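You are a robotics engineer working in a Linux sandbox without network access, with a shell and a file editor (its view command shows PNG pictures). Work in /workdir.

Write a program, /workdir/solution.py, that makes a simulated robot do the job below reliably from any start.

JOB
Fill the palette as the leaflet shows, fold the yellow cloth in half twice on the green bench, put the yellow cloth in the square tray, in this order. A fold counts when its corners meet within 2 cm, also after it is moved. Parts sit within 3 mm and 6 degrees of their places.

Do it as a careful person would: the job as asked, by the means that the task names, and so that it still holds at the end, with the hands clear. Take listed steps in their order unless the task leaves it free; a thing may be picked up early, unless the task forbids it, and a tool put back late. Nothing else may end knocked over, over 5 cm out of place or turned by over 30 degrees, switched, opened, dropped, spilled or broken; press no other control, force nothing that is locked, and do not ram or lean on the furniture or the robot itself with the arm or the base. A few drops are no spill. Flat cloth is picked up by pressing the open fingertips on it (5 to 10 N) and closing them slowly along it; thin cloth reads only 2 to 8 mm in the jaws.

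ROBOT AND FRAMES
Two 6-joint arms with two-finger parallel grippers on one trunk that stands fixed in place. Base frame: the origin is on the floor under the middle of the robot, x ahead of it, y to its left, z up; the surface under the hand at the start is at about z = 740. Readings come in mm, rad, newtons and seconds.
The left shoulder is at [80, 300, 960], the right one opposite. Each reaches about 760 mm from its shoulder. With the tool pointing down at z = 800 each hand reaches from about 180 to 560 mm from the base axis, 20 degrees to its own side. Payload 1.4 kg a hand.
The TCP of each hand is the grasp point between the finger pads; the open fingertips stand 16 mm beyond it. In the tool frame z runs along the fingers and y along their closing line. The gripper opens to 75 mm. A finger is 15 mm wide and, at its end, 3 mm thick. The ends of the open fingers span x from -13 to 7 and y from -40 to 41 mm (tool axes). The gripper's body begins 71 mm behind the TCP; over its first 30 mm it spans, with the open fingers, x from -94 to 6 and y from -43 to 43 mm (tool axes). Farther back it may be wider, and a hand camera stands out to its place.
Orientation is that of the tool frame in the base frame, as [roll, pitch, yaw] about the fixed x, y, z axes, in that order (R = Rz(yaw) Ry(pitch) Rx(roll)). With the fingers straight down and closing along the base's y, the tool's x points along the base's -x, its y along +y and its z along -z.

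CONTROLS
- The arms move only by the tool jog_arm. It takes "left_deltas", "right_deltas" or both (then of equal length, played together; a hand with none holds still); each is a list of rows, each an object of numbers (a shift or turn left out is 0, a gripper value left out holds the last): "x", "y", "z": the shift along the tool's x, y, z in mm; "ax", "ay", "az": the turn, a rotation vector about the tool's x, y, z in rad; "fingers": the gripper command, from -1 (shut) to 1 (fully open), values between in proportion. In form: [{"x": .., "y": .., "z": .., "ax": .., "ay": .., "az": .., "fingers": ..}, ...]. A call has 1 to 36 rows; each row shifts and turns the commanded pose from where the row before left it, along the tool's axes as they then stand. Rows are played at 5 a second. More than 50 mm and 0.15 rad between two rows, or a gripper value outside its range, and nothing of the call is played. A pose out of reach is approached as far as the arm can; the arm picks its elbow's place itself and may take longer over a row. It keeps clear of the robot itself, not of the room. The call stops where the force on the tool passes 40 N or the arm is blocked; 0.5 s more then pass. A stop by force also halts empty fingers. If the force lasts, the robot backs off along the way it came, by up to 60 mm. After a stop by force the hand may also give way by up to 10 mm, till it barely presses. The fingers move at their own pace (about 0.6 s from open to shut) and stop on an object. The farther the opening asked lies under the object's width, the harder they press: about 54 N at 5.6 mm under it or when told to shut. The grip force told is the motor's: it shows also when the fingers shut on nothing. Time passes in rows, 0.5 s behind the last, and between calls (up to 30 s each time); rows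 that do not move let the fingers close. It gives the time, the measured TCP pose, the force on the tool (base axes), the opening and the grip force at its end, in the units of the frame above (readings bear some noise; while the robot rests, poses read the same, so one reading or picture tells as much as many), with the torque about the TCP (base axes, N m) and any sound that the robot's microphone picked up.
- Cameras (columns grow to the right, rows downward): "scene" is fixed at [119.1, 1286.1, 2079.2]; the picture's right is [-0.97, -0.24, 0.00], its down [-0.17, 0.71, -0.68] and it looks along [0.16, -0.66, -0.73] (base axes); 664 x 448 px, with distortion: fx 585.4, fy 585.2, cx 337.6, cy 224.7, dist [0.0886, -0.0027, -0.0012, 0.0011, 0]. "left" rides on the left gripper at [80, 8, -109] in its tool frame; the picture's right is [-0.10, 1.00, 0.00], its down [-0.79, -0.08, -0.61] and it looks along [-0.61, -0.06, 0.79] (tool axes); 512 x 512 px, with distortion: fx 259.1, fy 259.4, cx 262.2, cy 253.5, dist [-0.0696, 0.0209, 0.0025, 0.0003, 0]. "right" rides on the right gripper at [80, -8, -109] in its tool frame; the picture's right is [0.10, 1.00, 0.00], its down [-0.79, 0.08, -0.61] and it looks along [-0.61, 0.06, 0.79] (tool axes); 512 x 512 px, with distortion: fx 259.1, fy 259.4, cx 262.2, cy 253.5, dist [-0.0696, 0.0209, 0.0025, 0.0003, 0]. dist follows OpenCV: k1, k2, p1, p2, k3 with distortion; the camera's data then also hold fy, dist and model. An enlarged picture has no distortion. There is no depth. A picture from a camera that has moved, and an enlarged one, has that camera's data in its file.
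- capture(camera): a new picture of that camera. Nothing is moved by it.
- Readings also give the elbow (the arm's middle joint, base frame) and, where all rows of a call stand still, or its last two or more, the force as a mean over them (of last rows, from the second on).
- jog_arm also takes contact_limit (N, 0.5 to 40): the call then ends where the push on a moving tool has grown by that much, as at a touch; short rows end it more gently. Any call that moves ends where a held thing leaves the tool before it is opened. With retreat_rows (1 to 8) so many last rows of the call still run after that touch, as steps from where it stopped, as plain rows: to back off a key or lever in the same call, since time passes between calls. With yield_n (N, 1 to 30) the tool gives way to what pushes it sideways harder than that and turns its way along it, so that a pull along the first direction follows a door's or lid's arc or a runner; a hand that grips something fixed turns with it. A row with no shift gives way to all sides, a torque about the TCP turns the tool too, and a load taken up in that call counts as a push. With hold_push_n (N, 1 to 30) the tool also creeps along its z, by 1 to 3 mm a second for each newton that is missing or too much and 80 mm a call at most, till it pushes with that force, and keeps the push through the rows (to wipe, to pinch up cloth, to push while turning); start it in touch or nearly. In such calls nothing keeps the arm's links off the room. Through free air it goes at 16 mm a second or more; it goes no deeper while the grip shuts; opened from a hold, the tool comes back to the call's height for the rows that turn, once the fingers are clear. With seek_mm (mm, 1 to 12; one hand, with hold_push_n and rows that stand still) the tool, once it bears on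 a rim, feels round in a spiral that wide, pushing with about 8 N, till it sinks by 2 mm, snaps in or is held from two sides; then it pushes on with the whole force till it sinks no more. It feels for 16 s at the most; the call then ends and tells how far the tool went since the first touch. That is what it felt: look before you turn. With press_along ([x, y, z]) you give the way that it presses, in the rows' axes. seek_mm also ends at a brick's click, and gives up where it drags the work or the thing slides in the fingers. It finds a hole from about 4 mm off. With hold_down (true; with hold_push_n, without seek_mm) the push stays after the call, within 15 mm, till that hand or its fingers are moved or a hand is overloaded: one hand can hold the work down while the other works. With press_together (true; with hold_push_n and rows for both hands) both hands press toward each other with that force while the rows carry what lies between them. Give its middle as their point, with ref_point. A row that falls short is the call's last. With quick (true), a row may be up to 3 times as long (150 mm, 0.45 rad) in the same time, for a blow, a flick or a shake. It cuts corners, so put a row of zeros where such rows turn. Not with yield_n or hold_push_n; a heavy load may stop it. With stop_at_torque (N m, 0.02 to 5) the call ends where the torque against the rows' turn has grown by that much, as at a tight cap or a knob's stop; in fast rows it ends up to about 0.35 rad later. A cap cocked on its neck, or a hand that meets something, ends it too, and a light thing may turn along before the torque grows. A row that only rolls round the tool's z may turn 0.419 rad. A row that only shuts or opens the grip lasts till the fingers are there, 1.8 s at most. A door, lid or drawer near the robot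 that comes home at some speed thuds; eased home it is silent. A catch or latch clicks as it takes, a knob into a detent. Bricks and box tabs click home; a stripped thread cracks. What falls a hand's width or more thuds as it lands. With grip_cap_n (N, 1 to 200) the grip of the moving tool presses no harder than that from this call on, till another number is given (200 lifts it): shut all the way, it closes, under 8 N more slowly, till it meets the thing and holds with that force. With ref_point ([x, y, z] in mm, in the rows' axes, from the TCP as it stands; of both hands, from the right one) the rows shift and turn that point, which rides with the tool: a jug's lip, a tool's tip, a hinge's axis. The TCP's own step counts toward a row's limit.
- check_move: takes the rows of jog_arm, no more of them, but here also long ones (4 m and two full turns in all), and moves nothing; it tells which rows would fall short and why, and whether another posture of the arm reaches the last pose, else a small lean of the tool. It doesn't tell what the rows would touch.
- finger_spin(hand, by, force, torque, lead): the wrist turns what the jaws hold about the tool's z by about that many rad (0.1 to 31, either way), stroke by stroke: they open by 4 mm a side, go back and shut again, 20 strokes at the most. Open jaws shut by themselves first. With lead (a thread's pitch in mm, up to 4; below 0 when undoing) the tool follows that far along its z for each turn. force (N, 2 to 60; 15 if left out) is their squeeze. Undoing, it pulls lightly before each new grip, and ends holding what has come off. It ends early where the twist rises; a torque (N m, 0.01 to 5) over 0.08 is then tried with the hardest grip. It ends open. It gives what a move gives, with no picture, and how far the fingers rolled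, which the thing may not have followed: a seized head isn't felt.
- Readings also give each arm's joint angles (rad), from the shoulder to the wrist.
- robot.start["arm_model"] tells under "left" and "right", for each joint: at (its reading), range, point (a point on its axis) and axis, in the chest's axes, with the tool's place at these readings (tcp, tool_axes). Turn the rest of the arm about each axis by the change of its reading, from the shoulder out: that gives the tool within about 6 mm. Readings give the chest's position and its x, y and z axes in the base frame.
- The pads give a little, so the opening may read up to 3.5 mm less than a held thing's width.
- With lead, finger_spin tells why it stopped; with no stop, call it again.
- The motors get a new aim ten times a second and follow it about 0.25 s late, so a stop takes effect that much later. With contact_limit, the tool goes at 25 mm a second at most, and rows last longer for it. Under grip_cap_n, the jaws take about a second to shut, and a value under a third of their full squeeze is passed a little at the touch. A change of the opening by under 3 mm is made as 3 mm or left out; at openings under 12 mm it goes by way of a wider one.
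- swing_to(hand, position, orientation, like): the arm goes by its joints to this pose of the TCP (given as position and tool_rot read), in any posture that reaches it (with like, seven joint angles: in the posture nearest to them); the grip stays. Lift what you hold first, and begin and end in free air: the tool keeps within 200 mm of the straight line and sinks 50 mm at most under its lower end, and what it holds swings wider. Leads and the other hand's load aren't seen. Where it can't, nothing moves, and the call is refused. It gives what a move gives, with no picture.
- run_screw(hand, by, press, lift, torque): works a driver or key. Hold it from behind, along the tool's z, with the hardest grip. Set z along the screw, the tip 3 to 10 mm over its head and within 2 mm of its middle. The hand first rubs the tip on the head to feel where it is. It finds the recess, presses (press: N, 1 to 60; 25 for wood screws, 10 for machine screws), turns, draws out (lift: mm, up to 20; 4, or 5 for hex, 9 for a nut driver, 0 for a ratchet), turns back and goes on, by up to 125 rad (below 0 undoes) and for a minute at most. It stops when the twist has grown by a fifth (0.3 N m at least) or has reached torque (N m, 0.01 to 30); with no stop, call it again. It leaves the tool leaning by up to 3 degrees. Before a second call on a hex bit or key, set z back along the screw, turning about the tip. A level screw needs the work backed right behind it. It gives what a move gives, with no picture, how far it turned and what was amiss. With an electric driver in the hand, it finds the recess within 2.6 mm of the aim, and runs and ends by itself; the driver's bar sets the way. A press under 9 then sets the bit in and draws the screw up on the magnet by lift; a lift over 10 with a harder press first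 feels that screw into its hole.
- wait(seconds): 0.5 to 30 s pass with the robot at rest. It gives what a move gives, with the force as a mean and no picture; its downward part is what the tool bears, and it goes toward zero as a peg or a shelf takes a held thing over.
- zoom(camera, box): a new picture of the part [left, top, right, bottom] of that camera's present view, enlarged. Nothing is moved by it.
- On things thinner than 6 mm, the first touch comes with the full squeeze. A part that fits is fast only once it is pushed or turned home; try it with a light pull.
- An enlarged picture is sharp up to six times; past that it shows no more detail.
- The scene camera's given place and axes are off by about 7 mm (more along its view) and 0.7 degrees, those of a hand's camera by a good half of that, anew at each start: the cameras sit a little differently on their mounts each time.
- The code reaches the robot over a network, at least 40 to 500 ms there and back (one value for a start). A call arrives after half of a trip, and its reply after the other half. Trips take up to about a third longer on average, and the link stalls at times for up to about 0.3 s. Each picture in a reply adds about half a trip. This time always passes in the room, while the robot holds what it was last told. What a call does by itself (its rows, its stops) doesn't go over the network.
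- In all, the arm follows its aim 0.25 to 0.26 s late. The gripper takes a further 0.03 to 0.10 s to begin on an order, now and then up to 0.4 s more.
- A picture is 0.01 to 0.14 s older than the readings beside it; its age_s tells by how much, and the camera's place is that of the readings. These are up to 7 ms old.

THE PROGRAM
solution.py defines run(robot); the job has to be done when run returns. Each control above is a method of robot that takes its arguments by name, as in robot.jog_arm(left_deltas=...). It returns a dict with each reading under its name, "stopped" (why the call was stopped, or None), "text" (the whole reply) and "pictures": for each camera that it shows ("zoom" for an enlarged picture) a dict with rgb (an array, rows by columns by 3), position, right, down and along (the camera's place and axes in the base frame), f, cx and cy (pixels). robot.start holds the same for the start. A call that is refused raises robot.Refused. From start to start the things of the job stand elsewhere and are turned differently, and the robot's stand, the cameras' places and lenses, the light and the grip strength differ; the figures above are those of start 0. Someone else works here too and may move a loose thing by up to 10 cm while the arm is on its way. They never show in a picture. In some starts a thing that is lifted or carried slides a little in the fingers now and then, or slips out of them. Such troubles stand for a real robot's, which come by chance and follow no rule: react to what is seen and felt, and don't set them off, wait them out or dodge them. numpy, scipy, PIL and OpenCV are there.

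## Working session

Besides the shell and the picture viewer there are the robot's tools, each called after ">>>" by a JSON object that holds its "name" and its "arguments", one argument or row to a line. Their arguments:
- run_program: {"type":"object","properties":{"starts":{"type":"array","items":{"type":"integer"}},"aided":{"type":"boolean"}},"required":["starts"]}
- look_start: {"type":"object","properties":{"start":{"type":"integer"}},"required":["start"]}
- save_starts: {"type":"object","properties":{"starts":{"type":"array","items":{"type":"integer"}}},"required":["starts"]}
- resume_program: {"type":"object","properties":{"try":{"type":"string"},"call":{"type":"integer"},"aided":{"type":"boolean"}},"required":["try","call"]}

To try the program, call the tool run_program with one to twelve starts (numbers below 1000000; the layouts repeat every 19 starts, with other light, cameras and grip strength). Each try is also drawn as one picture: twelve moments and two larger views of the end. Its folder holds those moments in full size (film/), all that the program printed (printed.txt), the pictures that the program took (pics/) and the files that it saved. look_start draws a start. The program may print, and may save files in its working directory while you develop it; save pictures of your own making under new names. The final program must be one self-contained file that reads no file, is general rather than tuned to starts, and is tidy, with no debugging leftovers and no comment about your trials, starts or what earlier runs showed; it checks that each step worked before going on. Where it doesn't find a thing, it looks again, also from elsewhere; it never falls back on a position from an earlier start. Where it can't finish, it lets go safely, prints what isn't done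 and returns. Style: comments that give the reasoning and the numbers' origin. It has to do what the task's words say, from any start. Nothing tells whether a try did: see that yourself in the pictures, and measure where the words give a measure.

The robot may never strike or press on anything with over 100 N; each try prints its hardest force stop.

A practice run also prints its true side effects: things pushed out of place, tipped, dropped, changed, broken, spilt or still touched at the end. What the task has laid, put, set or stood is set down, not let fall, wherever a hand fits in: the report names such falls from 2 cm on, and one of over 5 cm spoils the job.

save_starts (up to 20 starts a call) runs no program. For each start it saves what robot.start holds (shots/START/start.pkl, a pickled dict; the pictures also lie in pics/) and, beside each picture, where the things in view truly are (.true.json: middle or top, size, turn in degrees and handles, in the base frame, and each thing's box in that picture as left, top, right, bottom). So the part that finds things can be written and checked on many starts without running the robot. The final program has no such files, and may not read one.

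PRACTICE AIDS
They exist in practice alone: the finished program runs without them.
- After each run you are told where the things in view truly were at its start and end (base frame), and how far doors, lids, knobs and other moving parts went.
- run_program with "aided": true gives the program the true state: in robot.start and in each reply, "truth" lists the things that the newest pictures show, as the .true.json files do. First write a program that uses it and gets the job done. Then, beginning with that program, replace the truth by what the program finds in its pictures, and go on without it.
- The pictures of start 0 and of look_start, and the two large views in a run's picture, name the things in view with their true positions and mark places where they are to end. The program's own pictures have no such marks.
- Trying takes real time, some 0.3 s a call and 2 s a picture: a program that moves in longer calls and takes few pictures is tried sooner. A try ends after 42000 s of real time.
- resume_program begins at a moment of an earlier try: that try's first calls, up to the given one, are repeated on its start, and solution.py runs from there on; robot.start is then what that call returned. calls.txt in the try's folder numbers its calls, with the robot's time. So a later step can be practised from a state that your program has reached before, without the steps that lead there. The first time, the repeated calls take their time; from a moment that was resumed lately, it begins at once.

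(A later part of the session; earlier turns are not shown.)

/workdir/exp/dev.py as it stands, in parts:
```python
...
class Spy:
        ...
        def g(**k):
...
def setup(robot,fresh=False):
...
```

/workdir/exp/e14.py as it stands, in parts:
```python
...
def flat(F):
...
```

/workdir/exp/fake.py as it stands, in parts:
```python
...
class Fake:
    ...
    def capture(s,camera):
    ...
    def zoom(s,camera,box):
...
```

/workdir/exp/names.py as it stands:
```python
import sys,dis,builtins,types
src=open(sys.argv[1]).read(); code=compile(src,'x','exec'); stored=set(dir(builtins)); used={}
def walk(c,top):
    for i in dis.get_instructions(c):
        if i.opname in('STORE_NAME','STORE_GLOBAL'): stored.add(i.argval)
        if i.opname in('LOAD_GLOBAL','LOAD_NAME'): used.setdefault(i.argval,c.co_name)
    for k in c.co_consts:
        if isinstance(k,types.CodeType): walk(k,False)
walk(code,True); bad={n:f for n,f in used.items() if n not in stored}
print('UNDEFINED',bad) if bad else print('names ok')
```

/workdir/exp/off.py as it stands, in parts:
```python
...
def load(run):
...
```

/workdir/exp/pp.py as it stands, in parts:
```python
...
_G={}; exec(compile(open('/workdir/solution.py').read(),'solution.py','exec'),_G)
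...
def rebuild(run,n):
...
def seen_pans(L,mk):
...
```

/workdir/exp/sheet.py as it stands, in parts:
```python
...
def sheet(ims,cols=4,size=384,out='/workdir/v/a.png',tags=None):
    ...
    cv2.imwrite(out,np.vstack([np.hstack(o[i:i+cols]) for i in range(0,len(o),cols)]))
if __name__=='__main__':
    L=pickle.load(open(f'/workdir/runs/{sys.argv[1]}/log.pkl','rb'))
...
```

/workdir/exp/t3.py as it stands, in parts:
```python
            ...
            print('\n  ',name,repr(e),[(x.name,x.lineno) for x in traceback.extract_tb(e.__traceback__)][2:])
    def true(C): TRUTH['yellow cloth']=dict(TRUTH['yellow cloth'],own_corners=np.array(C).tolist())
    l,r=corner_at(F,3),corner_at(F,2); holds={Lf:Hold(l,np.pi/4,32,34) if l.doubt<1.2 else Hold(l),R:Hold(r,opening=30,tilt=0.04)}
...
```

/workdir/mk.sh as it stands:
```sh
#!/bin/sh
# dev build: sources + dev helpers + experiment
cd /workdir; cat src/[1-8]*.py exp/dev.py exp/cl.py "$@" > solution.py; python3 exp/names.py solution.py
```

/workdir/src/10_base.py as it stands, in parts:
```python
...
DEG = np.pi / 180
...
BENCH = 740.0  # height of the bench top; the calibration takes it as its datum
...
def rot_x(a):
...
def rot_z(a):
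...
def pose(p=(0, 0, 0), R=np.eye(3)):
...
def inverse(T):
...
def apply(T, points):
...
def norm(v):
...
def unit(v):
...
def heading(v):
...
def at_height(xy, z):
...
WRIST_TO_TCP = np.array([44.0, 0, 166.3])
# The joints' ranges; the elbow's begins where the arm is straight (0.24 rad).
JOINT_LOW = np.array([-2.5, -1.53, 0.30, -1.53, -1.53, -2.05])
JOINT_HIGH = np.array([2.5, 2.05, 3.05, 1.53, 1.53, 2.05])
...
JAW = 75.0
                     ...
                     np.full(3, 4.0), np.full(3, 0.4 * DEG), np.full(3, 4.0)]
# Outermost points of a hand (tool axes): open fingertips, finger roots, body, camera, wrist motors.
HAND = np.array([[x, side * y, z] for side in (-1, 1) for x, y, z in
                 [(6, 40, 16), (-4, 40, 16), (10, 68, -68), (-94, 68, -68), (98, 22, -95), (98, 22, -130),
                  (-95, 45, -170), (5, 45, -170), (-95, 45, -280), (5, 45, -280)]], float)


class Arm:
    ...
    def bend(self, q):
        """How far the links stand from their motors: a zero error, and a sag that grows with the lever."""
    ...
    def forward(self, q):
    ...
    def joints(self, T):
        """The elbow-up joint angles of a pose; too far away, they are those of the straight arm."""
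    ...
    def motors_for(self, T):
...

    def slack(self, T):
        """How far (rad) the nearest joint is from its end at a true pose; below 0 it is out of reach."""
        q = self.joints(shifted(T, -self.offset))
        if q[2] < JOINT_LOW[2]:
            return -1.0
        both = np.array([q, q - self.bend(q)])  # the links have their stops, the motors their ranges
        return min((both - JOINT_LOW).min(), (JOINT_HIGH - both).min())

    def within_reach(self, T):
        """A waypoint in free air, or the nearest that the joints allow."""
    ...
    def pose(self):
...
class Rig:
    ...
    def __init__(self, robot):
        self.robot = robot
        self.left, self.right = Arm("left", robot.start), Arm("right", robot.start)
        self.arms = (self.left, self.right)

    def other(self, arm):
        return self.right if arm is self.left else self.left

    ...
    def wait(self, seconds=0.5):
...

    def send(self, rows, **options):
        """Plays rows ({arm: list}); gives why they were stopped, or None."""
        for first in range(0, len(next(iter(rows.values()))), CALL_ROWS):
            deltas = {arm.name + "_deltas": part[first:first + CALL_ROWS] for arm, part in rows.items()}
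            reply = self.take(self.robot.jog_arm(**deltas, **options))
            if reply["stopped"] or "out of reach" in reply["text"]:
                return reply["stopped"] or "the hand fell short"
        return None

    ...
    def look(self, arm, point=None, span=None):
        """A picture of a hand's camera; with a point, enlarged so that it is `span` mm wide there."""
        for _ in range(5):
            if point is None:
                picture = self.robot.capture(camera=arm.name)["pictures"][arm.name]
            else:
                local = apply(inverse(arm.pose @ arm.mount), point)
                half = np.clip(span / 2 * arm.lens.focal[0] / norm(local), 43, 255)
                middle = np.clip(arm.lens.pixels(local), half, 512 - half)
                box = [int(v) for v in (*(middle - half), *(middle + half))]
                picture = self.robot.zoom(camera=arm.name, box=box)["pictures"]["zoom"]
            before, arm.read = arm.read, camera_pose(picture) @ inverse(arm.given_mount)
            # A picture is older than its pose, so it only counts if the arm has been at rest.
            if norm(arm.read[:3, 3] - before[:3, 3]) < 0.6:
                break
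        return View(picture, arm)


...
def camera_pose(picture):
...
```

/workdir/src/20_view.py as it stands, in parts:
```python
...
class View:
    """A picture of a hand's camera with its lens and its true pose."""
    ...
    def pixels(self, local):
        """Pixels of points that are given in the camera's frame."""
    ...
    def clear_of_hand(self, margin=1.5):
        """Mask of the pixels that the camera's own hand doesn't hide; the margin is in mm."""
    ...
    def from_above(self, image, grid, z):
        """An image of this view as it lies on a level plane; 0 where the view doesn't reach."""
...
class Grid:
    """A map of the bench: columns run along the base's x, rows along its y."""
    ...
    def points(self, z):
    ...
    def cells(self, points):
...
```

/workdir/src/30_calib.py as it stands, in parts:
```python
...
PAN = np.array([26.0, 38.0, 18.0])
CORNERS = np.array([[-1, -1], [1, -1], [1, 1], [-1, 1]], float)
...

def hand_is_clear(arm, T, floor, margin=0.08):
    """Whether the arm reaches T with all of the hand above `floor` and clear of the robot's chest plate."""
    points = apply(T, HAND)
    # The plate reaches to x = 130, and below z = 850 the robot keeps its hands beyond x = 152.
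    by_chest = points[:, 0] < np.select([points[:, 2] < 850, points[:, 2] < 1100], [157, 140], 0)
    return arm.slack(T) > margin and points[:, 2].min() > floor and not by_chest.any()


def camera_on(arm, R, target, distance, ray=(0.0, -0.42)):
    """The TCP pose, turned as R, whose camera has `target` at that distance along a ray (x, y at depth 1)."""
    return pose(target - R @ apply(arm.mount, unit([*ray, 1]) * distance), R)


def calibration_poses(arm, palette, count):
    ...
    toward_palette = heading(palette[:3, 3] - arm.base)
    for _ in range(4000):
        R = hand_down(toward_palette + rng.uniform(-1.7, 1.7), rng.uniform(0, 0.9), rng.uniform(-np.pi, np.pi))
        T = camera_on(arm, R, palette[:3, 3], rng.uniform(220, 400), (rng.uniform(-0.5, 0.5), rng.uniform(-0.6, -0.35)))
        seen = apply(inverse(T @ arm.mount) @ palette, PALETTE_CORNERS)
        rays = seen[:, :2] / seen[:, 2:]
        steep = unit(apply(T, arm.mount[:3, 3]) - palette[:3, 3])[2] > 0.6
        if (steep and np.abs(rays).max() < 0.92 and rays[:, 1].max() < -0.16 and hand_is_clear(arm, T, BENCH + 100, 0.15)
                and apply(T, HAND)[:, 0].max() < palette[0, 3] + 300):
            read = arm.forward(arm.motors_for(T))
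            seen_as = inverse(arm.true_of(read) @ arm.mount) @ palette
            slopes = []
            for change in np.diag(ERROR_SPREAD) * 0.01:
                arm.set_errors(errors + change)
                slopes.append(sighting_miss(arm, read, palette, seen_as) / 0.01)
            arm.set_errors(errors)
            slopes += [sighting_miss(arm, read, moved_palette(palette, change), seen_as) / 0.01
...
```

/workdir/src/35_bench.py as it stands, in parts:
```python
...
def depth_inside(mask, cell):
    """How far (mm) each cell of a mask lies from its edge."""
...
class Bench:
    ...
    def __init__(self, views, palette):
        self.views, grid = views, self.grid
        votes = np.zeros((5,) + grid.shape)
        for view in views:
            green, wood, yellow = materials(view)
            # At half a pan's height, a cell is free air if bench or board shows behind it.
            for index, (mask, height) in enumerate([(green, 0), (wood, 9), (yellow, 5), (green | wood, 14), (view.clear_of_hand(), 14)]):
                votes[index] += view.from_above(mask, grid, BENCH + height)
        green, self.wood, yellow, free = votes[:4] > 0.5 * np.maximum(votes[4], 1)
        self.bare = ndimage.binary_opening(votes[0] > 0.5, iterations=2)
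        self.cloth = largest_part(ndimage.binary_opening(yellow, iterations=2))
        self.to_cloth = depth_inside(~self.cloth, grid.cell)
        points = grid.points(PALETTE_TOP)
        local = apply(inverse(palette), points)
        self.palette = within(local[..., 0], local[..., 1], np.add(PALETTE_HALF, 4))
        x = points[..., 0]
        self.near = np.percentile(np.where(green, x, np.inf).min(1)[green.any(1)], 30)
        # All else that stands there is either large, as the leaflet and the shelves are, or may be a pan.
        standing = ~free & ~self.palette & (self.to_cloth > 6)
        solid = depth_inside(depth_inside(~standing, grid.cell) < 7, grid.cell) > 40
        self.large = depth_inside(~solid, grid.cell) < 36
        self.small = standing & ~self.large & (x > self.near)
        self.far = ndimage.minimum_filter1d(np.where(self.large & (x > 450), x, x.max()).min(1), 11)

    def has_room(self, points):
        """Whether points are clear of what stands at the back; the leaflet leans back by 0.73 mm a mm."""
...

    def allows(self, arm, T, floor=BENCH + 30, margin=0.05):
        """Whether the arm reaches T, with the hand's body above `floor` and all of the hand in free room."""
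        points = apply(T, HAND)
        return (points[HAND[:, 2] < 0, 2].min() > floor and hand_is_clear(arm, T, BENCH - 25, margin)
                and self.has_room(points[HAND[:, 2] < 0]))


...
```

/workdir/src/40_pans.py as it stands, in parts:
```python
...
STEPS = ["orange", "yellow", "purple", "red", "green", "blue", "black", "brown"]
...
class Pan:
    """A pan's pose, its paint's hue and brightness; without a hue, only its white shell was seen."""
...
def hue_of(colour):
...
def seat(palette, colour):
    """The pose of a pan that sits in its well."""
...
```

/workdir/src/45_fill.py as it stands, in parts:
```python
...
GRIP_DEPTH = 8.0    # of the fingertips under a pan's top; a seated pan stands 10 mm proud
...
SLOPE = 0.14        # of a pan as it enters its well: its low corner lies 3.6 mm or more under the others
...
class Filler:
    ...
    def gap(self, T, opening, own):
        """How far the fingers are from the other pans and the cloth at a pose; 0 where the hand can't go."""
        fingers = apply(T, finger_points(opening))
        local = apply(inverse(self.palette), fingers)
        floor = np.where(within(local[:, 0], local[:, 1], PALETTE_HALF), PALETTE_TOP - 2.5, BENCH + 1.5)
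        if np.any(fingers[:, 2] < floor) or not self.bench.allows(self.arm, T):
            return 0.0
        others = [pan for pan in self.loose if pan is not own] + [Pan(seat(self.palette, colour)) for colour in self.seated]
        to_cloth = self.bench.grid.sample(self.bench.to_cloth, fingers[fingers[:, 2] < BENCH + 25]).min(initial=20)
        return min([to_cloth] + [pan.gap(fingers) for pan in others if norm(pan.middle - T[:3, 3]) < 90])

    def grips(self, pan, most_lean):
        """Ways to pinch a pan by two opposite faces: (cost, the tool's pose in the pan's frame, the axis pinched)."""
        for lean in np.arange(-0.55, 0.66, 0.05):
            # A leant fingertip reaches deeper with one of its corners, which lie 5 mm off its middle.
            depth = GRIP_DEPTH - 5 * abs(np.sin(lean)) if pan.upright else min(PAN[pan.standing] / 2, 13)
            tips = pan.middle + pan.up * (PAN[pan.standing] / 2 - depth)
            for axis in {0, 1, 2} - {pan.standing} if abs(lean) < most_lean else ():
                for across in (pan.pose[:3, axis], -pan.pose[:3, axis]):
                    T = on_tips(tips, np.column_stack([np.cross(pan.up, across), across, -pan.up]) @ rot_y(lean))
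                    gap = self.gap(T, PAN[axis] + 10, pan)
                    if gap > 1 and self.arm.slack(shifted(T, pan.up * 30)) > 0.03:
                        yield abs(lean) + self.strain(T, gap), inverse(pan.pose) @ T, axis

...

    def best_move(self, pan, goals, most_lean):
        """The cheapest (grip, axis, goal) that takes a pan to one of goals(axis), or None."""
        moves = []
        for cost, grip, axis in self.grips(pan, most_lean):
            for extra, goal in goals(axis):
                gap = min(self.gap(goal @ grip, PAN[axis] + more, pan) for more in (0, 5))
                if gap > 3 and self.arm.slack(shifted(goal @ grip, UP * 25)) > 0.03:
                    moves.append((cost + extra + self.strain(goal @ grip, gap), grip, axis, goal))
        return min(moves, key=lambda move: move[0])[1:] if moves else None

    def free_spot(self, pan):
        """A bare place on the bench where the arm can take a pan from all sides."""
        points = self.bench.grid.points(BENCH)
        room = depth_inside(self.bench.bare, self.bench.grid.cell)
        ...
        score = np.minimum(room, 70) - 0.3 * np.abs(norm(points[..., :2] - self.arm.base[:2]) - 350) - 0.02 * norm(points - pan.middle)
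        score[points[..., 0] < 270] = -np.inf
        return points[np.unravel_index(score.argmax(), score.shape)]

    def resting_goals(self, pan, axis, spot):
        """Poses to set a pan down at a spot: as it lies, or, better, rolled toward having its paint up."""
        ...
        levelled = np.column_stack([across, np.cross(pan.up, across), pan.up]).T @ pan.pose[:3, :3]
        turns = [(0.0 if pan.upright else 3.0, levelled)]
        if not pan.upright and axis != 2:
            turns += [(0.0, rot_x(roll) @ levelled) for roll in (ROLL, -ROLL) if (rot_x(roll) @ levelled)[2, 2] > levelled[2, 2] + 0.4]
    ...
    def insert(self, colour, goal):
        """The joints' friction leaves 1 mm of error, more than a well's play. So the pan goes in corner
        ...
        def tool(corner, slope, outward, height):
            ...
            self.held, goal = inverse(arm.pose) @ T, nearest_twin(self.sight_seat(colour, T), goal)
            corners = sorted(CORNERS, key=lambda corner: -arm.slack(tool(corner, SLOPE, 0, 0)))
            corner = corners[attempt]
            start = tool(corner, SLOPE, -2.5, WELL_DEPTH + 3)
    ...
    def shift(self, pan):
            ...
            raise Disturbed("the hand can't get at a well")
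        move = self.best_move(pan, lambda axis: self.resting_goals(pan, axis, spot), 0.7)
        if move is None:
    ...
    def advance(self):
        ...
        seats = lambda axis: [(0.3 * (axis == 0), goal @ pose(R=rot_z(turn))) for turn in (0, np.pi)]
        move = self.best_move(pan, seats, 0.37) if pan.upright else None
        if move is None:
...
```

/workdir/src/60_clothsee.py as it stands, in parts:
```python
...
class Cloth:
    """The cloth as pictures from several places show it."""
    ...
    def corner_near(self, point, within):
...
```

View /workdir/v/a.png

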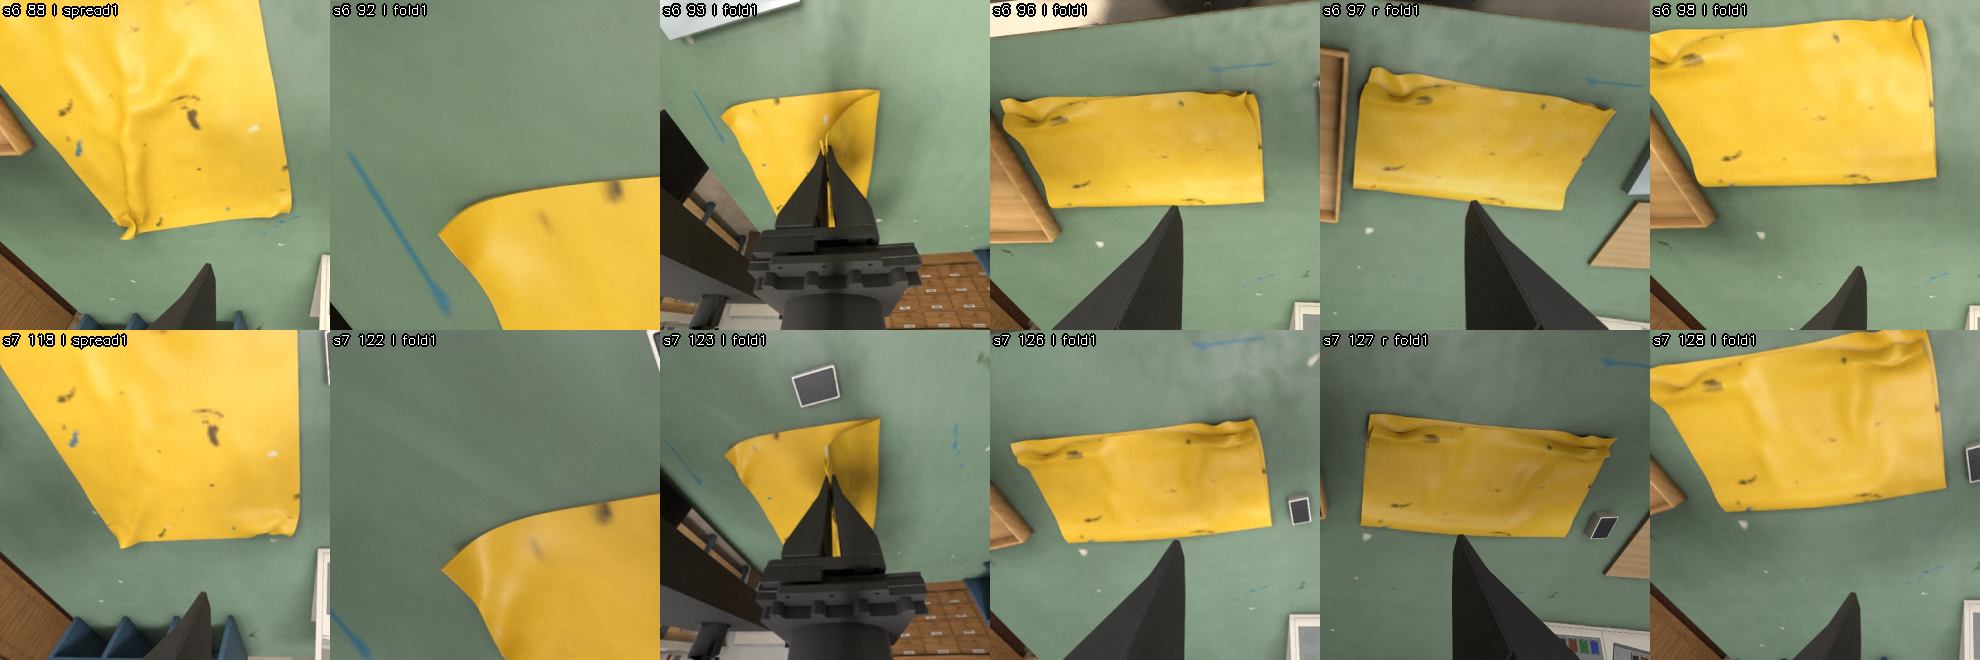

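```bash
cd /workdir; python3 - <<'E'
import re
def sub(f,a,b,n=1):
    s=open(f).read(); assert s.count(a)>=1,(f,a); open(f,'w').write(s.replace(a,b) if n==0 else s.replace(a,b,n))
B='src/10_base.py'
sub(B,'''# The joints' ranges; the elbow's begins where the arm is straight (0.24 rad).
JOINT_LOW = np.array([-2.5, -1.53, 0.30, -1.53, -1.53, -2.05])''','''# The joints' ranges. The arm is straight at an elbow angle of 0.24 rad; near that it jitters and may flip.
JOINT_LOW = np.array([-2.5, -1.53, 0.45, -1.53, -1.53, -2.05])''')
sub(B,'''# Outermost points of a hand (tool axes): open fingertips, finger roots, body, camera, wrist motors.
HAND = np.array([[x, side * y, z] for side in (-1, 1) for x, y, z in
                 [(6, 40, 16), (-4, 40, 16), (10, 68, -68), (-94, 68, -68), (98, 22, -95), (98, 22, -130),
                  (-95, 45, -170), (5, 45, -170), (-95, 45, -280), (5, 45, -280)]], float)
''','''

def hand_points(opening):
    """Outermost points of a hand (tool axes): four of the fingertips, then finger roots, camera and wrist motors."""
    tip, root = opening / 2 + 2.5, max(43, opening / 2 + 30)
    return np.array([[x, side * y, z] for x, y, z in
                     [(6, tip, 16), (-4, tip, 16), (10, root, -68), (-94, root, -68), (98, 22, -95), (98, 22, -130),
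                      (-95, 45, -170), (5, 45, -170), (-95, 45, -280), (5, 45, -280)] for side in (-1, 1)], float)
''')
sub(B,'''        if q[2] < JOINT_LOW[2]:
            return -1.0
        both = np.array([q, q - self.bend(q)])  # the links have their stops, the motors their ranges
        return min((both - JOINT_LOW).min(), (JOINT_HIGH - both).min())
''','''        both = np.array([q, q - self.bend(q)])  # the links have their stops, the motors their ranges
        # Near the straight arm, the elbow turns about three times as fast as the other joints.
        return min((both - JOINT_LOW).min(), (JOINT_HIGH - both).min(), (q[2] - JOINT_LOW[2]) / 3)
''')
sub(B,'''    def slack(self, T):''','''    def read_of(self, T):
        return self.forward(self.motors_for(T))

    def slack(self, T):''')
sub(B,'''        self.arms = (self.left, self.right)

''','''        self.arms = (self.left, self.right)
        self.moved = False

''')
sub(B,'''        """Plays rows ({arm: list}); gives why they were stopped, or None."""
''','''        """Plays rows ({arm: list}); gives why they were stopped, or None."""
        self.moved = True
''')
sub(B,'''    def send(self, rows''','''    def rest(self):
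        """Waits till the hands stand still. Once they were seen to swing, one calm reading may be chance."""
        needed = int(self.moved)
        for _ in range(12):
            if needed == 0:
                break
            before = [arm.read for arm in self.arms]
            self.wait()
            gone = max(norm(arm.read[:3, 3] - T[:3, 3]) for arm, T in zip(self.arms, before))
            needed = needed - 1 if gone < 0.5 else 1 + (gone > 1.5)
        self.moved = False

    def send(self, rows''')
s=open(B).read(); i=s.index("        for _ in range(5):\n            if point is None"); j=s.index("        return View(picture, arm)")
s=s[:i]+'''        self.rest()  # a picture is older than the pose that comes with it
        if point is None:
            picture = self.robot.capture(camera=arm.name)["pictures"][arm.name]
        else:
            local = apply(inverse(arm.pose @ arm.mount), point)
            half = np.clip(span / 2 * arm.lens.focal[0] / norm(local), 43, 255)
            middle = np.clip(arm.lens.pixels(local), half, 512 - half)
            box = [int(v) for v in (*(middle - half), *(middle + half))]
            picture = self.robot.zoom(camera=arm.name, box=box)["pictures"]["zoom"]
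        arm.read = camera_pose(picture) @ inverse(arm.given_mount)
'''+s[j:]
open(B,'w').write(s)
C='src/30_calib.py'
s=open(C).read(); i=s.index("def hand_is_clear"); j=s.index("def camera_on")
s=s[:i]+'''def hand_is_clear(arm, T, floor, margin=0.08, opening=JAW):
    """Whether the arm reaches T with all of the hand above `floor` and clear of the robot's chest plate."""
    hand = hand_points(opening)
    x, _, z = apply(T, hand).T
    # The plate reaches to x = 130. Below z = 850 the robot keeps its hands, as it reads them, beyond x = 159.
    if z.min() < floor or np.any((z < 1100) & (x < 140)) or arm.slack(T) < margin:
        return False
    return not np.any((z < 850) & (apply(arm.read_of(T), hand)[:, 0] < 162))


'''+s[j:]
s=s.replace("apply(T, HAND)[:, 0].max()","apply(T, hand_points(JAW))[:, 0].max()")
open(C,'w').write(s)
N='src/35_bench.py'
sub(N,'''    def allows(self, arm, T, floor=BENCH + 30, margin=0.05):''','''    def allows(self, arm, T, floor=BENCH + 30, margin=0.05, opening=JAW):''')
sub(N,'''        points = apply(T, HAND)
        return (points[HAND[:, 2] < 0, 2].min() > floor and hand_is_clear(arm, T, BENCH - 25, margin)
                and self.has_room(points[HAND[:, 2] < 0]))''','''        body = apply(T, hand_points(opening)[4:])
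        return body[:, 2].min() > floor and hand_is_clear(arm, T, BENCH - 25, margin, opening) and self.has_room(body)''')
sub(N,'''        x = points[..., 0]
        self.near = np.percentile(np.where(green, x, np.inf).min(1)[green.any(1)], 30)
''','''        x, y = points[..., 0], points[..., 1]
        self.near = np.percentile(np.where(green, x, np.inf).min(1)[green.any(1)], 30)
        self.right_end = np.percentile(np.where(green, y, np.inf).min(0)[green.any(0)], 30)
''')
F='src/45_fill.py'
sub(F,"not self.bench.allows(self.arm, T):","not self.bench.allows(self.arm, T, opening=opening):")
sub(F,"        for lean in np.arange(-0.55, 0.66, 0.05):\n","        for lean in np.arange(-1.1, 1.11, 0.05):\n")
sub(F,"if gap > 3 and self.arm.slack","if gap > 1.5 and self.arm.slack")
sub(F,"score[points[..., 0] < 270] = -np.inf","score[(points[..., 0] < 270) | (points[..., 1] < 120)] = -np.inf")
sub(F,"corners = sorted(CORNERS, key=lambda corner: -arm.slack(tool(corner, SLOPE, 0, 0)))\n            corner = corners[attempt]",
"""leant = {tuple(corner): tool(corner, SLOPE, 2, 0) for corner in CORNERS}
            corners = [corner for corner, T in leant.items() if hand_is_clear(arm, T, BENCH, 0.0, arm.width)] or leant
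            corner = np.array(sorted(corners, key=lambda corner: -arm.slack(leant[corner]))[attempt % len(corners)])""")
E
grep -n "HAND" src/*.py; sed -n 36,44p runs/026_start2/notes.txt
```

```text
src/70_fold.py:16:    along = arm.side * np.vstack([apply(T, HAND), arm.base]) @ PARTINGS.T
src/70_fold.py:158:            if self.bench.allows(arm, T, BENCH + 38, 0.06) and (arm.side * (apply(T, HAND)[:, 1] - self.line)).min() > 14:
TROUBLE the hand can't get at a pan 266 77
stock 1 334.6 296 
   orange/brown [-0.5  6.2 -1. ] 30/29 0.53
TROUBLE the hand can't get at a pan 296 92
stock 1 365.0 326 
   orange/brown [-0.6  6.3 -1.2] 30/29 0.52
TROUBLE the hand can't get at a pan 326 107
PANS END 329 107
room [432.5  20.  740. ] 84 90 tray [ 328. -216.  745.]
```

```bash
cd /workdir; python3 - <<'E'
def sub(f,a,b,n=1):
    s=open(f).read(); assert s.count(a)>=1,(f,a); open(f,'w').write(s.replace(a,b) if n==0 else s.replace(a,b,n))
F='src/45_fill.py'
sub(F,'''    def grips(self, pan, most_lean):''','''    def grips(self, pan, for_well):''')
sub(F,'''        for lean in np.arange(-1.1, 1.11, 0.05):
            # A leant fingertip reaches deeper with one of its corners, which lie 5 mm off its middle.
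            depth = GRIP_DEPTH - 5 * abs(np.sin(lean)) if pan.upright else min(PAN[pan.standing] / 2, 13)
            tips = pan.middle + pan.up * (PAN[pan.standing] / 2 - depth)
            for axis in {0, 1, 2} - {pan.standing} if abs(lean) < most_lean else ():
''','''        for lean in np.arange(-0.35, 0.36, 0.05) if for_well else np.arange(-1.1, 1.11, 0.05):
            # A leant fingertip reaches deeper with one of its corners, which lie 5 mm off its middle.
            depth = GRIP_DEPTH - 5 * abs(np.sin(lean)) * for_well if pan.upright else min(PAN[pan.standing] / 2, 13)
            tips = pan.middle + pan.up * (PAN[pan.standing] / 2 - depth)
            for axis in {0, 1, 2} - {pan.standing}:
''')
sub(F,"def best_move(self, pan, goals, most_lean):","def best_move(self, pan, goals, for_well):")
sub(F,"self.grips(pan, most_lean)","self.grips(pan, for_well)")
sub(F,"self.resting_goals(pan, axis, spot), 0.7)","self.resting_goals(pan, axis, spot), False)")
sub(F,"self.best_move(pan, seats, 0.37)","self.best_move(pan, seats, True)")
sub(F,'''        turns = [(0.0 if pan.upright else 3.0, levelled)]
''','''        # Let go on one of its edges, a pan that is rolled by half a radian still drops back flat.
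        turns = [(3.0 * (not pan.upright) + 2 * abs(roll), rot_x(roll) @ levelled) for roll in (0, 0.25, -0.25, 0.5, -0.5)]
''')
E
sed -i 's/apply(T, HAND)/apply(T, hand_points(42))/' src/70_fold.py; ./mk.sh exp/e15.py
cat > /tmp/a.py <<'E'
import sys; sys.path.insert(0,'/workdir/exp'); from pp import *
for n in (0,2,3,4,6,7,9,10,13,14,16,17):
    F,L,mk=rebuild('026',n); t=time.time()
    F.loose=seen_pans(L,mk); o=[]
    for colour in STEPS:
        ps=[p for p in F.loose if p.hue==hue_of(colour)]
        if not ps: o.append(colour+':none'); F.seated.append(colour); continue
        pan=sorted(ps,key=lambda p:-p.shade)[0]; goal=seat(F.palette,colour)
        seats = lambda axis: [(0.3 * (axis == 0), goal @ pose(R=rot_z(turn))) for turn in (0, np.pi)]
        m=F.best_move(pan,seats,True) if pan.upright else None; s=''
        if m is None:
            spot=F.free_spot(pan); m=F.best_move(pan,lambda axis:F.resting_goals(pan,axis,spot),False); s='SH'
            if m is not None:
                s+='(l%d r%d)'%(np.arccos(-(pan.pose@m[0])[2,2]*.9999)/DEG,np.arccos(m[2][2,2]*.9999)/DEG)
                q=Pan(pose(at_height(spot,758),rot_z(heading(m[2][:3,0]))),pan.hue); m=F.best_move(q,seats,True)
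        o.append(colour[:3]+':'+s+('FAIL' if m is None else 'a%d/%d'%(m[1],np.arccos(-m[0][2,2]*.9999)/DEG))); F.loose.remove(pan); F.seated.append(colour)
    print(n,round(F.bench.right_end),round(time.time()-t,1),*o)
E
python3 /tmp/a.py
```

```text
names ok
0 -450 4.1 ora:a1/0 yel:a1/0 pur:a1/0 red:a1/0 gre:a1/0 blu:a1/0 bla:a1/0 bro:a1/0
2 -399 3.8 ora:a1/0 yel:a1/20 pur:a1/0 red:a1/2 gre:a1/0 blu:a1/0 bla:a1/0 bro:SH(l18 r14)a1/0
3 -399 4.5 ora:a1/0 yel:a1/0 pur:a1/0 red:a1/0 gre:a1/0 blu:SH(l17 r0)a1/0 bla:a1/0 brown:none
4 -504 3.4 ora:a1/0 yel:a1/0 pur:a1/0 red:a1/0 gre:a1/0 blu:a1/2 bla:a1/0 bro:a1/0
6 -399 3.7 ora:a1/0 yel:a1/20 pur:a1/0 red:a1/0 gre:a1/0 blu:a1/11 bla:a1/0 bro:a1/0
7 -453 3.4 ora:a1/0 yel:a1/0 pur:a1/0 red:a1/0 gre:a1/0 blu:a1/0 bla:a1/0 bro:a1/0
9 -405 3.7 ora:a1/0 yel:SH(l34 r0)a1/0 pur:a1/0 red:a1/8 gre:a1/0 blu:a1/0 bla:a1/0 bro:a1/11
10 -447 3.8 ora:a1/0 yellow:none pur:a0/20 red:none gre:a1/11 blu:SH(l31 r0)a1/0 bla:a1/0 bro:a1/11
13 -348 4.3 ora:a1/0 yel:a1/5 pur:a1/0 red:a1/0 gre:a1/0 blu:a1/0 bla:a1/0 bro:a1/0
14 -351 3.8 ora:a1/0 yel:a1/0 pur:a1/0 red:a1/20 gre:a1/0 blu:a1/0 bla:a1/0 bro:a1/5
16 -447 3.4 ora:a1/0 yel:SH(l35 r0)a1/0 pur:a1/0 red:a1/0 gre:a1/2 blu:a1/0 bla:a1/0 bro:a0/17
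17 -399 3.4 ora:a1/0 yel:a1/17 pur:a1/0 red:a1/0 gre:a1/0 blu:a1/2 bla:a1/0 bro:a1/11
```

```bash
cd /workdir; cat exp/old_70_fold_023.txt | sed -n '/def best_pair/,/def catch/p' | head -50; cat > exp/tips0.py <<'E'
"initial corner candidates of many runs"
import sys,re,glob; sys.path.insert(0,'/workdir/exp'); from pp import *
import pp
out={}
for r in sorted(glob.glob('/workdir/runs/02[1236]_start*')):
    n=int(r.split('start')[-1]); run=r.split('/')[-1][:3]
    try: txt=open(r+'/notes.txt').read(); ns=list(map(int,re.findall(r' log (\d+) t',txt)))
    except Exception: continue
    if not ns: continue
    os.makedirs(f'/tmp/f/099_start{n}',exist_ok=True); os.chdir(f'/tmp/f/099_start{n}'); pp._G['START']=n
    fk=Fake(n,pp._G); rig,pal=setup(fk); L=pickle.load(open(r+'/log.pkl','rb'))
    out[run,n]=[dict(l) for l in L[ns[0]-4:ns[0]]]
pickle.dump(out,open('/workdir/exp/tips0.pkl','wb')); print(list(out))
E
python3 exp/tips0.py
```

```text
    def best_pair(self, cloth):
        """The two tips that most likely are neighbouring corners: their stances, and the tips; or None."""
        corners = sorted(cloth.corners, key=lambda corner: corner.doubt)[:7]
        ways = {(arm, corner): self.ways_to(arm, corner) for corner in corners for arm in self.rig.arms}
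        best = (np.inf, None)
        for left, right in ((a, b) for a in corners for b in corners if norm(a.point - b.point) > 110):
            cost, grips = self.grips_for(left, right, ways)
            line = right.point - left.point
            # Neighbours are at most a side apart, and have most of the cloth on one side of their line.
            share = np.mean((cloth.points - left.point) @ np.cross(UP, line) > 0)
            cost = 0.6 * cost + 7 * min(share, 1 - share) + 4 * (norm(line) > SIDE + 20) + 0.8 * abs(wrap(heading(line) + np.pi / 2))
            for corner in (left, right):
                cost += np.interp(corner.doubt, [0.5, 2, 8], [0, 1.3, 2.2]) - norm(corner.point - cloth.middle) / 100
                # What has just been held, or wouldn't be caught, is left alone unless it lies well.
                cost += sum(0.8 * (norm(corner.point - point) < 45) for point in self.tried) * np.clip(corner.doubt - 0.5, 0.5, 1)
            if cost < best[0]:
                best = (cost, (grips, dict(zip(self.rig.arms, (left, right)))))
        return best[1]

    def spread(self, grips, corners):
        """Hangs the cloth from two tips, draws it taut and lays it out."""
        rig = self.rig
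        self.take(grips, corners)
        # The corners only fall flat if the cloth trails on the side of the fingers that stood on it.
        inner = [arm.side * np.sign(T[:3, 1] @ corners[arm].inward) for arm, T in grips.items()]
        way = -1 if min(inner) > 0 else 1

        def at(along):
            return self.place[0] + way * (along - SIDE / 2)

        half, middle = np.clip(self.span() / 2 - 8, 60, 115), np.mean([tips_of(arm.pose) for arm in rig.arms], axis=0)
        rig.move_both({arm: [above(arm, BENCH + 70, arm.pose)] for arm in rig.arms}, step=25)
        self.carry((np.clip(middle[0], 330, 480), half, BENCH + 190), (at(50), half, HIGH, 0.7), step=35)
        # The joints give about 1.5 mm a newton, so hands that stay 5 mm behind pull with some 3 N.
        while half - self.span() / 2 < 5.5 and half < 150:
            half += 13
            self.carry((at(50), half, HIGH, 0.7))
            note('   stretch', round(half), round(self.span() / 2, 1))
        half = self.span() / 2
        report('  hang'); note('  half', round(half), 'way', way, inner); scene_at(rig, np.array([at(50), self.place[1], BENCH + 170]), 520)
        self.carry((at(-20), half, HIGH, 0.7), (at(-5), half, HIGH - 22, 0.7), (at(120), half, HIGH - 145, 0.6),
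                   (at(225), half, BENCH + 65, 0.35, 0.4 * way), (at(280), half - 1, BENCH + 20, 0.15, 0.75 * way), step=30)
        self.tried = [tips_of(arm.pose) + [15 * way, arm.side * 15, -20] for arm in rig.arms]
        report('  laid'); note('   tips', [tips_of(arm.pose) for arm in rig.arms])
        self.let_go(rig.arms)

    # ---- folding

    def off_middle(self, arm, T, way, band):
        """How far along `way` the middle between the cloth's two ends lies from the fingertips' place at a pose."""
[('021', 0), ('021', 13), ('021', 14), ('021', 16), ('021', 17), ('021', 19), ('021', 2), ('021', 21), ('021', 3), ('021', 9), ('022', 0), ('022', 13), ('022', 14), ('022', 16), ('022', 17), ('022', 19), ('022', 2), ('022', 21), ('022', 3), ('022', 9), ('023', 0), ('023', 10), ('023', 13), ('023', 14), ('023', 16), ('023', 17), ('023', 19), ('023', 2), ('023', 21), ('023', 3), ('023', 7), ('023', 9), ('026', 0), ('026', 10), ('026', 14), ('026', 16), ('026', 17), ('026', 2), ('026', 4), ('026', 6), ('026', 7), ('026', 9)]
```

```bash
cd /workdir; cat > exp/tips1.py <<'E'
import sys; sys.path.insert(0,'/workdir/exp'); from pp import *
from sheet import sheet
import pp
D=pickle.load(open('/workdir/exp/tips0.pkl','rb')); CL={}
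def cloth_of(key):
    n=key[1]; os.makedirs(f'/tmp/f/099_start{n}',exist_ok=True); os.chdir(f'/tmp/f/099_start{n}'); pp._G['START']=n
    fk=Fake(n,pp._G); rig,pal=setup(fk)
    def mk(l):
        a=getattr(rig,l['cam']); a.read=l['read']; a.width=l['width']; return View(l['pic'],a)
    V=[mk(l) for l in D[key]]; return Cloth(V),V,np.array(D[key][-1]['truth']['yellow cloth']['own_corners']),rig,pal
if __name__=='__main__':
    ims=[];tags=[]
    for key in [k for k in D if k[0]=='023']+[('026',4),('026',6),('026',14)]:
        c,V,C,_,_=cloth_of(key); g=Grid(c.middle-160,c.middle+160,0.8)
        v=min(V,key=lambda v:norm(v.pose[:2,3]-c.middle[:2])+300*(v.from_above(v.clear_of_hand(),c.grid,745)[c.mask]<.5).mean())
        im=np.dstack([v.from_above(v.rgb[...,k],g,745) for k in (2,1,0)]).astype('u1'); im=np.ascontiguousarray(im.transpose(1,0,2)[::-1,::-1])
        px=lambda p:tuple(int(x) for x in (400-g.cells(p)[::-1]))
        for i,p in enumerate(C): cv2.putText(im,str(i),px(p),0,.6,(0,0,255),2); cv2.circle(im,px(p),3,(0,0,255),-1)
        for k in c.corners:
            if k.doubt<5: cv2.circle(im,px(k.point),5,(255,0,0),1); cv2.putText(im,'%.1f'%k.doubt,px(k.point-k.inward*18+[0,12,0]),0,.5,(255,255,255),1)
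        ims.append(im); tags.append(key)
    sheet(ims,5,400,tags=tags)
E
python3 exp/tips1.py
```

```text
(no output)
```

View /workdir/v/a.png

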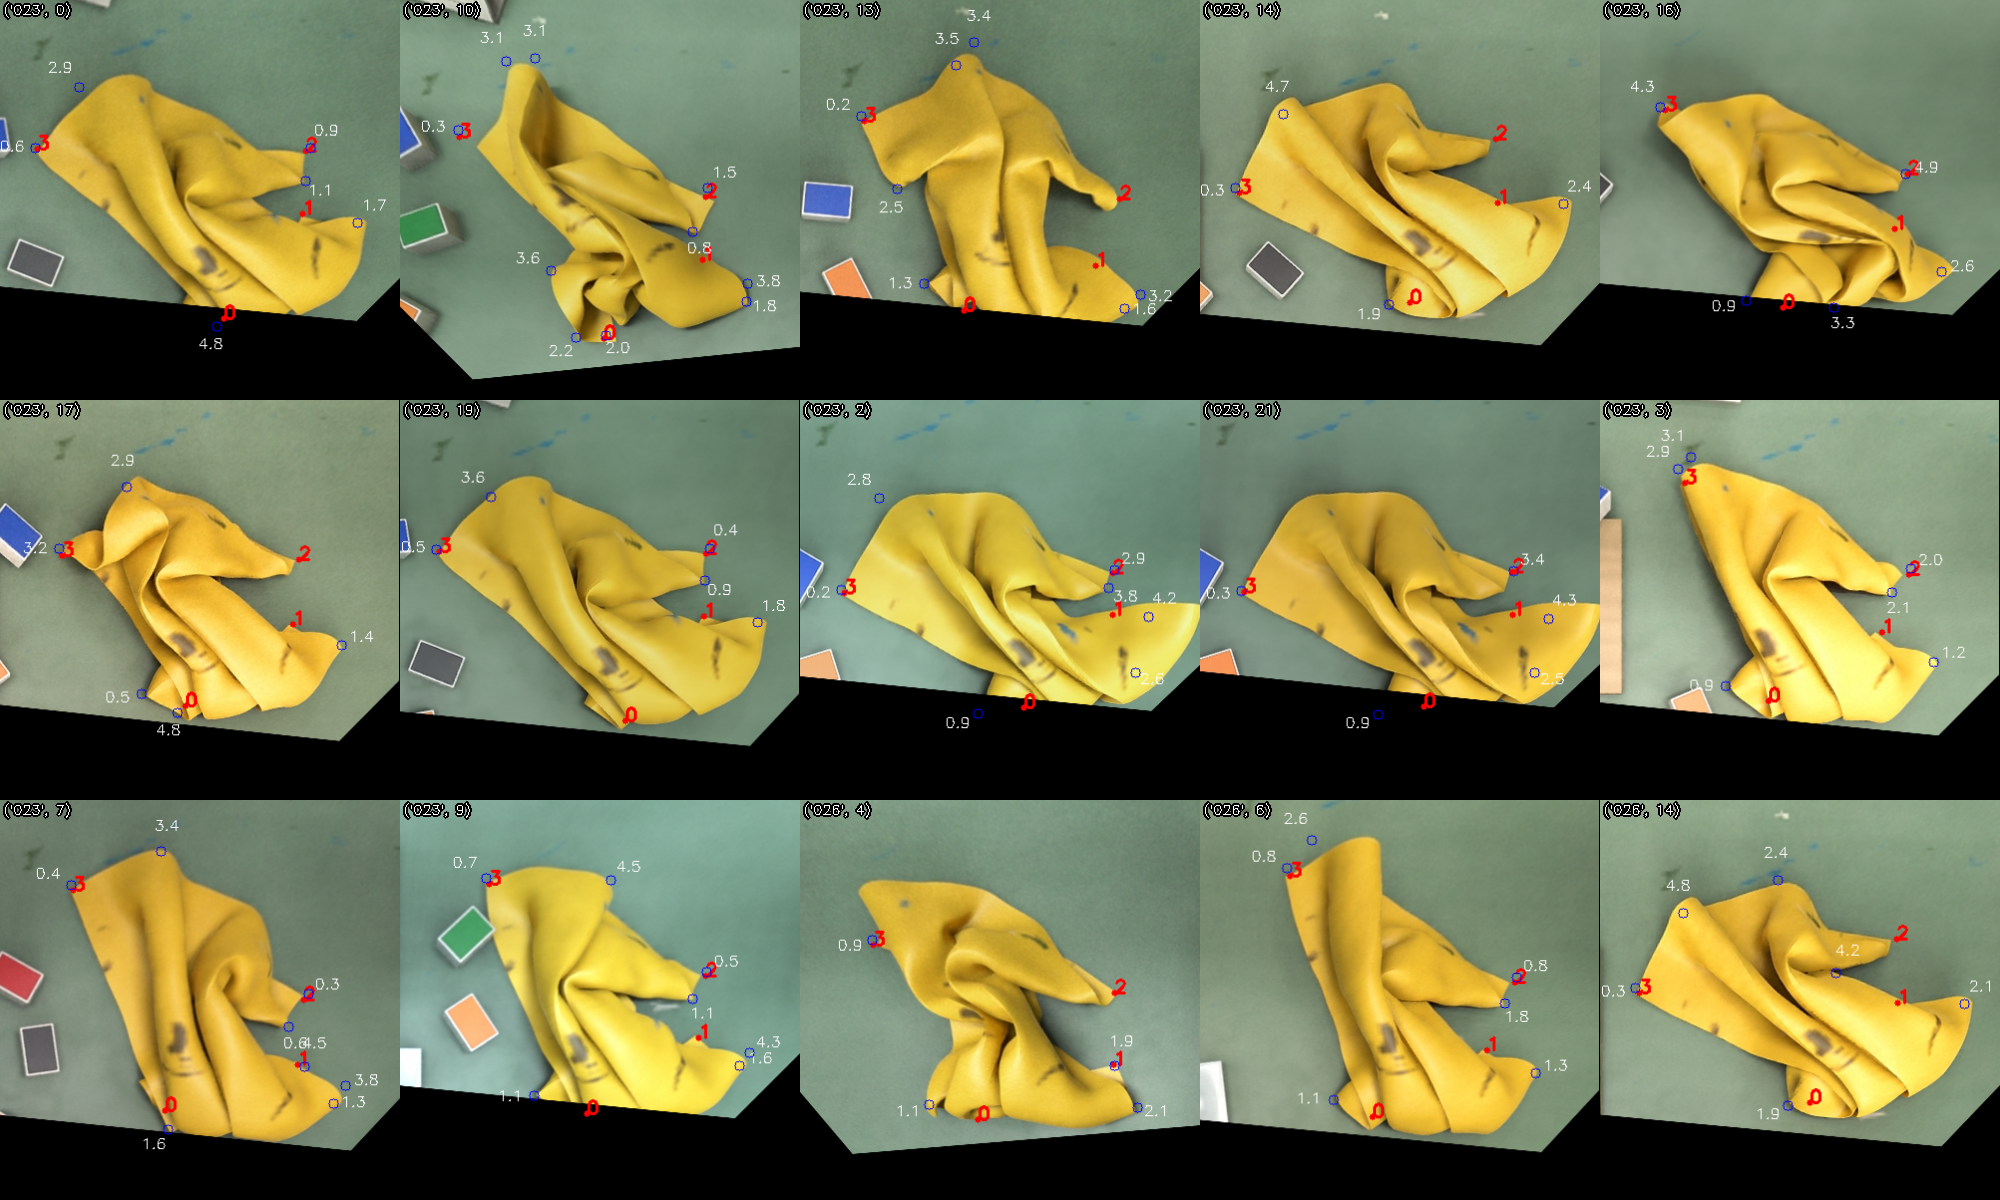

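```bash
cd /workdir; cat > /tmp/a.py <<'E'
import sys; sys.path.insert(0,'/workdir/exp'); from tips1 import *
def lobes(c,r=30):
    g=c.grid; out=(depth_inside(depth_inside(c.mask,g.cell)<r,g.cell)-r)*c.mask; P=g.points(BENCH); o=[]
    while out.max()>8:
        i=np.unravel_index(out.argmax(),out.shape); end=P[i]; near=c.points[norm(c.points-end)<55]
        inward=unit(near.mean(0)-end); o.append((end,inward,out[i])); 
        lab=ndimage.label(out>4)[0]; out[lab==lab[i]]=0
    return o
for key in D:
    if key[0] in('021','022') and key[1] not in (14,16,17,3,13): continue
    c,V,C,_,_=cloth_of(key); s=[]
    for e,i,p in lobes(c):
        d=norm(C[:,:2]-e[:2]); k=c.corner_near(e,15); s.append('%s%d:%d p%d d%s h%d'%('*' if d.argmin()>1 and d.min()<25 else '',d.argmin(),d.min(),p,k and round(k.doubt,1),heading(e-c.middle)/DEG))
    print(key,' | '.join(s))
E
python3 /tmp/a.py
```

```text
('021', 13) *2:2 p50 d6.5 h-90 | 1:42 p30 d1.7 h-124 | *3:8 p18 d0.2 h62 | 0:33 p13 d1.3 h141 | 3:96 p10 d3.2 h13
('021', 14) *2:4 p40 d6.4 h-59 | 1:53 p14 d2.0 h-92 | *3:4 p9 d0.3 h87
('021', 16) *2:5 p34 d4.4 h-79 | 1:50 p20 d2.2 h-116 | 0:26 p17 d0.8 h154 | *3:5 p16 d2.3 h55
('021', 17) *2:4 p43 d6.0 h-70 | *3:9 p22 d2.3 h68 | 1:42 p15 d1.4 h-108 | 0:33 p9 d0.5 h150
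('021', 3) *2:2 p40 d2.2 h-78 | 1:51 p17 d1.3 h-114 | *3:17 p12 d3.2 h38 | 0:31 p10 d0.8 h142
('022', 13) *2:2 p47 d6.6 h-90 | 1:43 p28 d1.6 h-125 | *3:8 p18 d0.2 h62 | 0:33 p13 d1.2 h141 | 3:96 p10 d3.7 h13
('022', 14) *2:4 p40 d6.5 h-59 | 1:55 p15 d2.0 h-93 | *3:4 p9 d0.3 h87
('022', 16) *2:5 p34 d4.3 h-79 | 1:54 p21 d2.5 h-118 | 0:26 p17 d0.8 h154 | *3:5 p16 d2.4 h55
('022', 17) *2:2 p44 d6.2 h-69 | *3:9 p20 d2.7 h68 | 1:43 p15 d1.3 h-109 | 0:33 p9 d0.5 h150
('022', 3) *2:2 p42 d2.0 h-78 | 1:51 p17 d1.2 h-114 | *3:11 p12 d2.6 h42 | 0:34 p12 d0.8 h140
('023', 0) *2:6 p33 d0.9 h-69 | 1:43 p16 d1.7 h-99
('023', 10) 1:41 p39 d1.8 h-121 | *2:15 p24 dNone h-98 | 0:17 p19 d2.2 h173 | 3:100 p8 d3.1 h19 | *3:8 p8 d0.3 h66
('023', 13) *2:2 p49 d5.6 h-90 | 1:43 p28 d1.6 h-125 | *3:8 p14 d0.2 h62 | 0:36 p14 d1.3 h139 | 3:96 p8 d3.4 h13
('023', 14) *2:4 p40 d6.2 h-59 | 1:53 p16 d2.4 h-92
('023', 16) *2:1 p36 d4.9 h-77 | 1:54 p22 d2.6 h-117 | *3:5 p18 d4.3 h55 | 0:26 p17 d0.9 h154
('023', 17) *2:0 p44 d6.4 h-68 | *3:7 p20 d3.2 h69 | 1:42 p16 d1.4 h-108 | 0:33 p9 d0.5 h150
('023', 19) *2:4 p33 d0.4 h-69 | 1:41 p14 d1.8 h-98 | *3:6 p8 d0.5 h75
('023', 2) *2:3 p32 d2.9 h-75 | 1:20 p17 dNone h-90 | 0:32 p13 d0.9 h172 | *3:2 p9 d0.2 h87 | 1:58 p8 d2.6 h-121
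('023', 21) *2:3 p32 d3.4 h-75 | 1:58 p18 dNone h-115 | 1:19 p15 dNone h-91 | 0:32 p12 d0.9 h171 | *3:2 p9 d0.3 h86
('023', 3) *2:2 p42 d2.0 h-78 | 1:51 p17 d1.2 h-114 | *3:9 p14 d2.9 h43 | 0:34 p10 d0.9 h140
('023', 7) *2:1 p25 d0.3 h-89 | 1:43 p18 d1.3 h-128
('023', 9) *2:1 p38 d0.5 h-77 | 1:43 p30 d1.6 h-116 | 0:43 p13 d1.1 h146
('026', 0) *2:8 p32 d0.6 h-70 | 1:43 p17 d1.7 h-98 | *3:10 p8 d0.4 h74
('026', 10) *2:2 p35 d1.3 h-97 | 1:34 p11 d1.1 h-144 | 3:80 p8 d3.8 h5
('026', 14) *2:4 p40 d6.5 h-59 | 1:53 p14 d2.1 h-92 | *3:2 p9 d0.3 h87
('026', 16) *2:5 p34 d4.3 h-79 | 1:54 p22 d2.3 h-117 | 0:26 p17 d0.8 h154 | *3:5 p16 d5.1 h55
('026', 17) *2:2 p44 d6.1 h-69 | *3:7 p20 d2.9 h69 | 1:42 p16 d1.3 h-108 | 0:33 p9 d0.5 h150
('026', 2) *2:3 p32 d3.0 h-75 | 1:21 p16 d3.9 h-91 | 0:32 p12 d1.0 h171 | 1:57 p9 d2.7 h-119 | *3:2 p9 d0.3 h86
('026', 4) 1:37 p56 d2.1 h-128 | *2:2 p51 d6.0 h-87 | 0:34 p18 d1.1 h149 | *3:6 p8 d0.9 h63
('026', 6) *2:5 p37 d0.8 h-84 | 1:43 p15 d1.3 h-119 | 3:76 p12 dNone h8
('026', 7) *2:1 p25 d0.2 h-90 | 1:43 p16 d1.5 h-128
('026', 9) *2:2 p38 d0.6 h-78 | 1:43 p28 d1.7 h-116 | 0:41 p11 d0.5 h147
```

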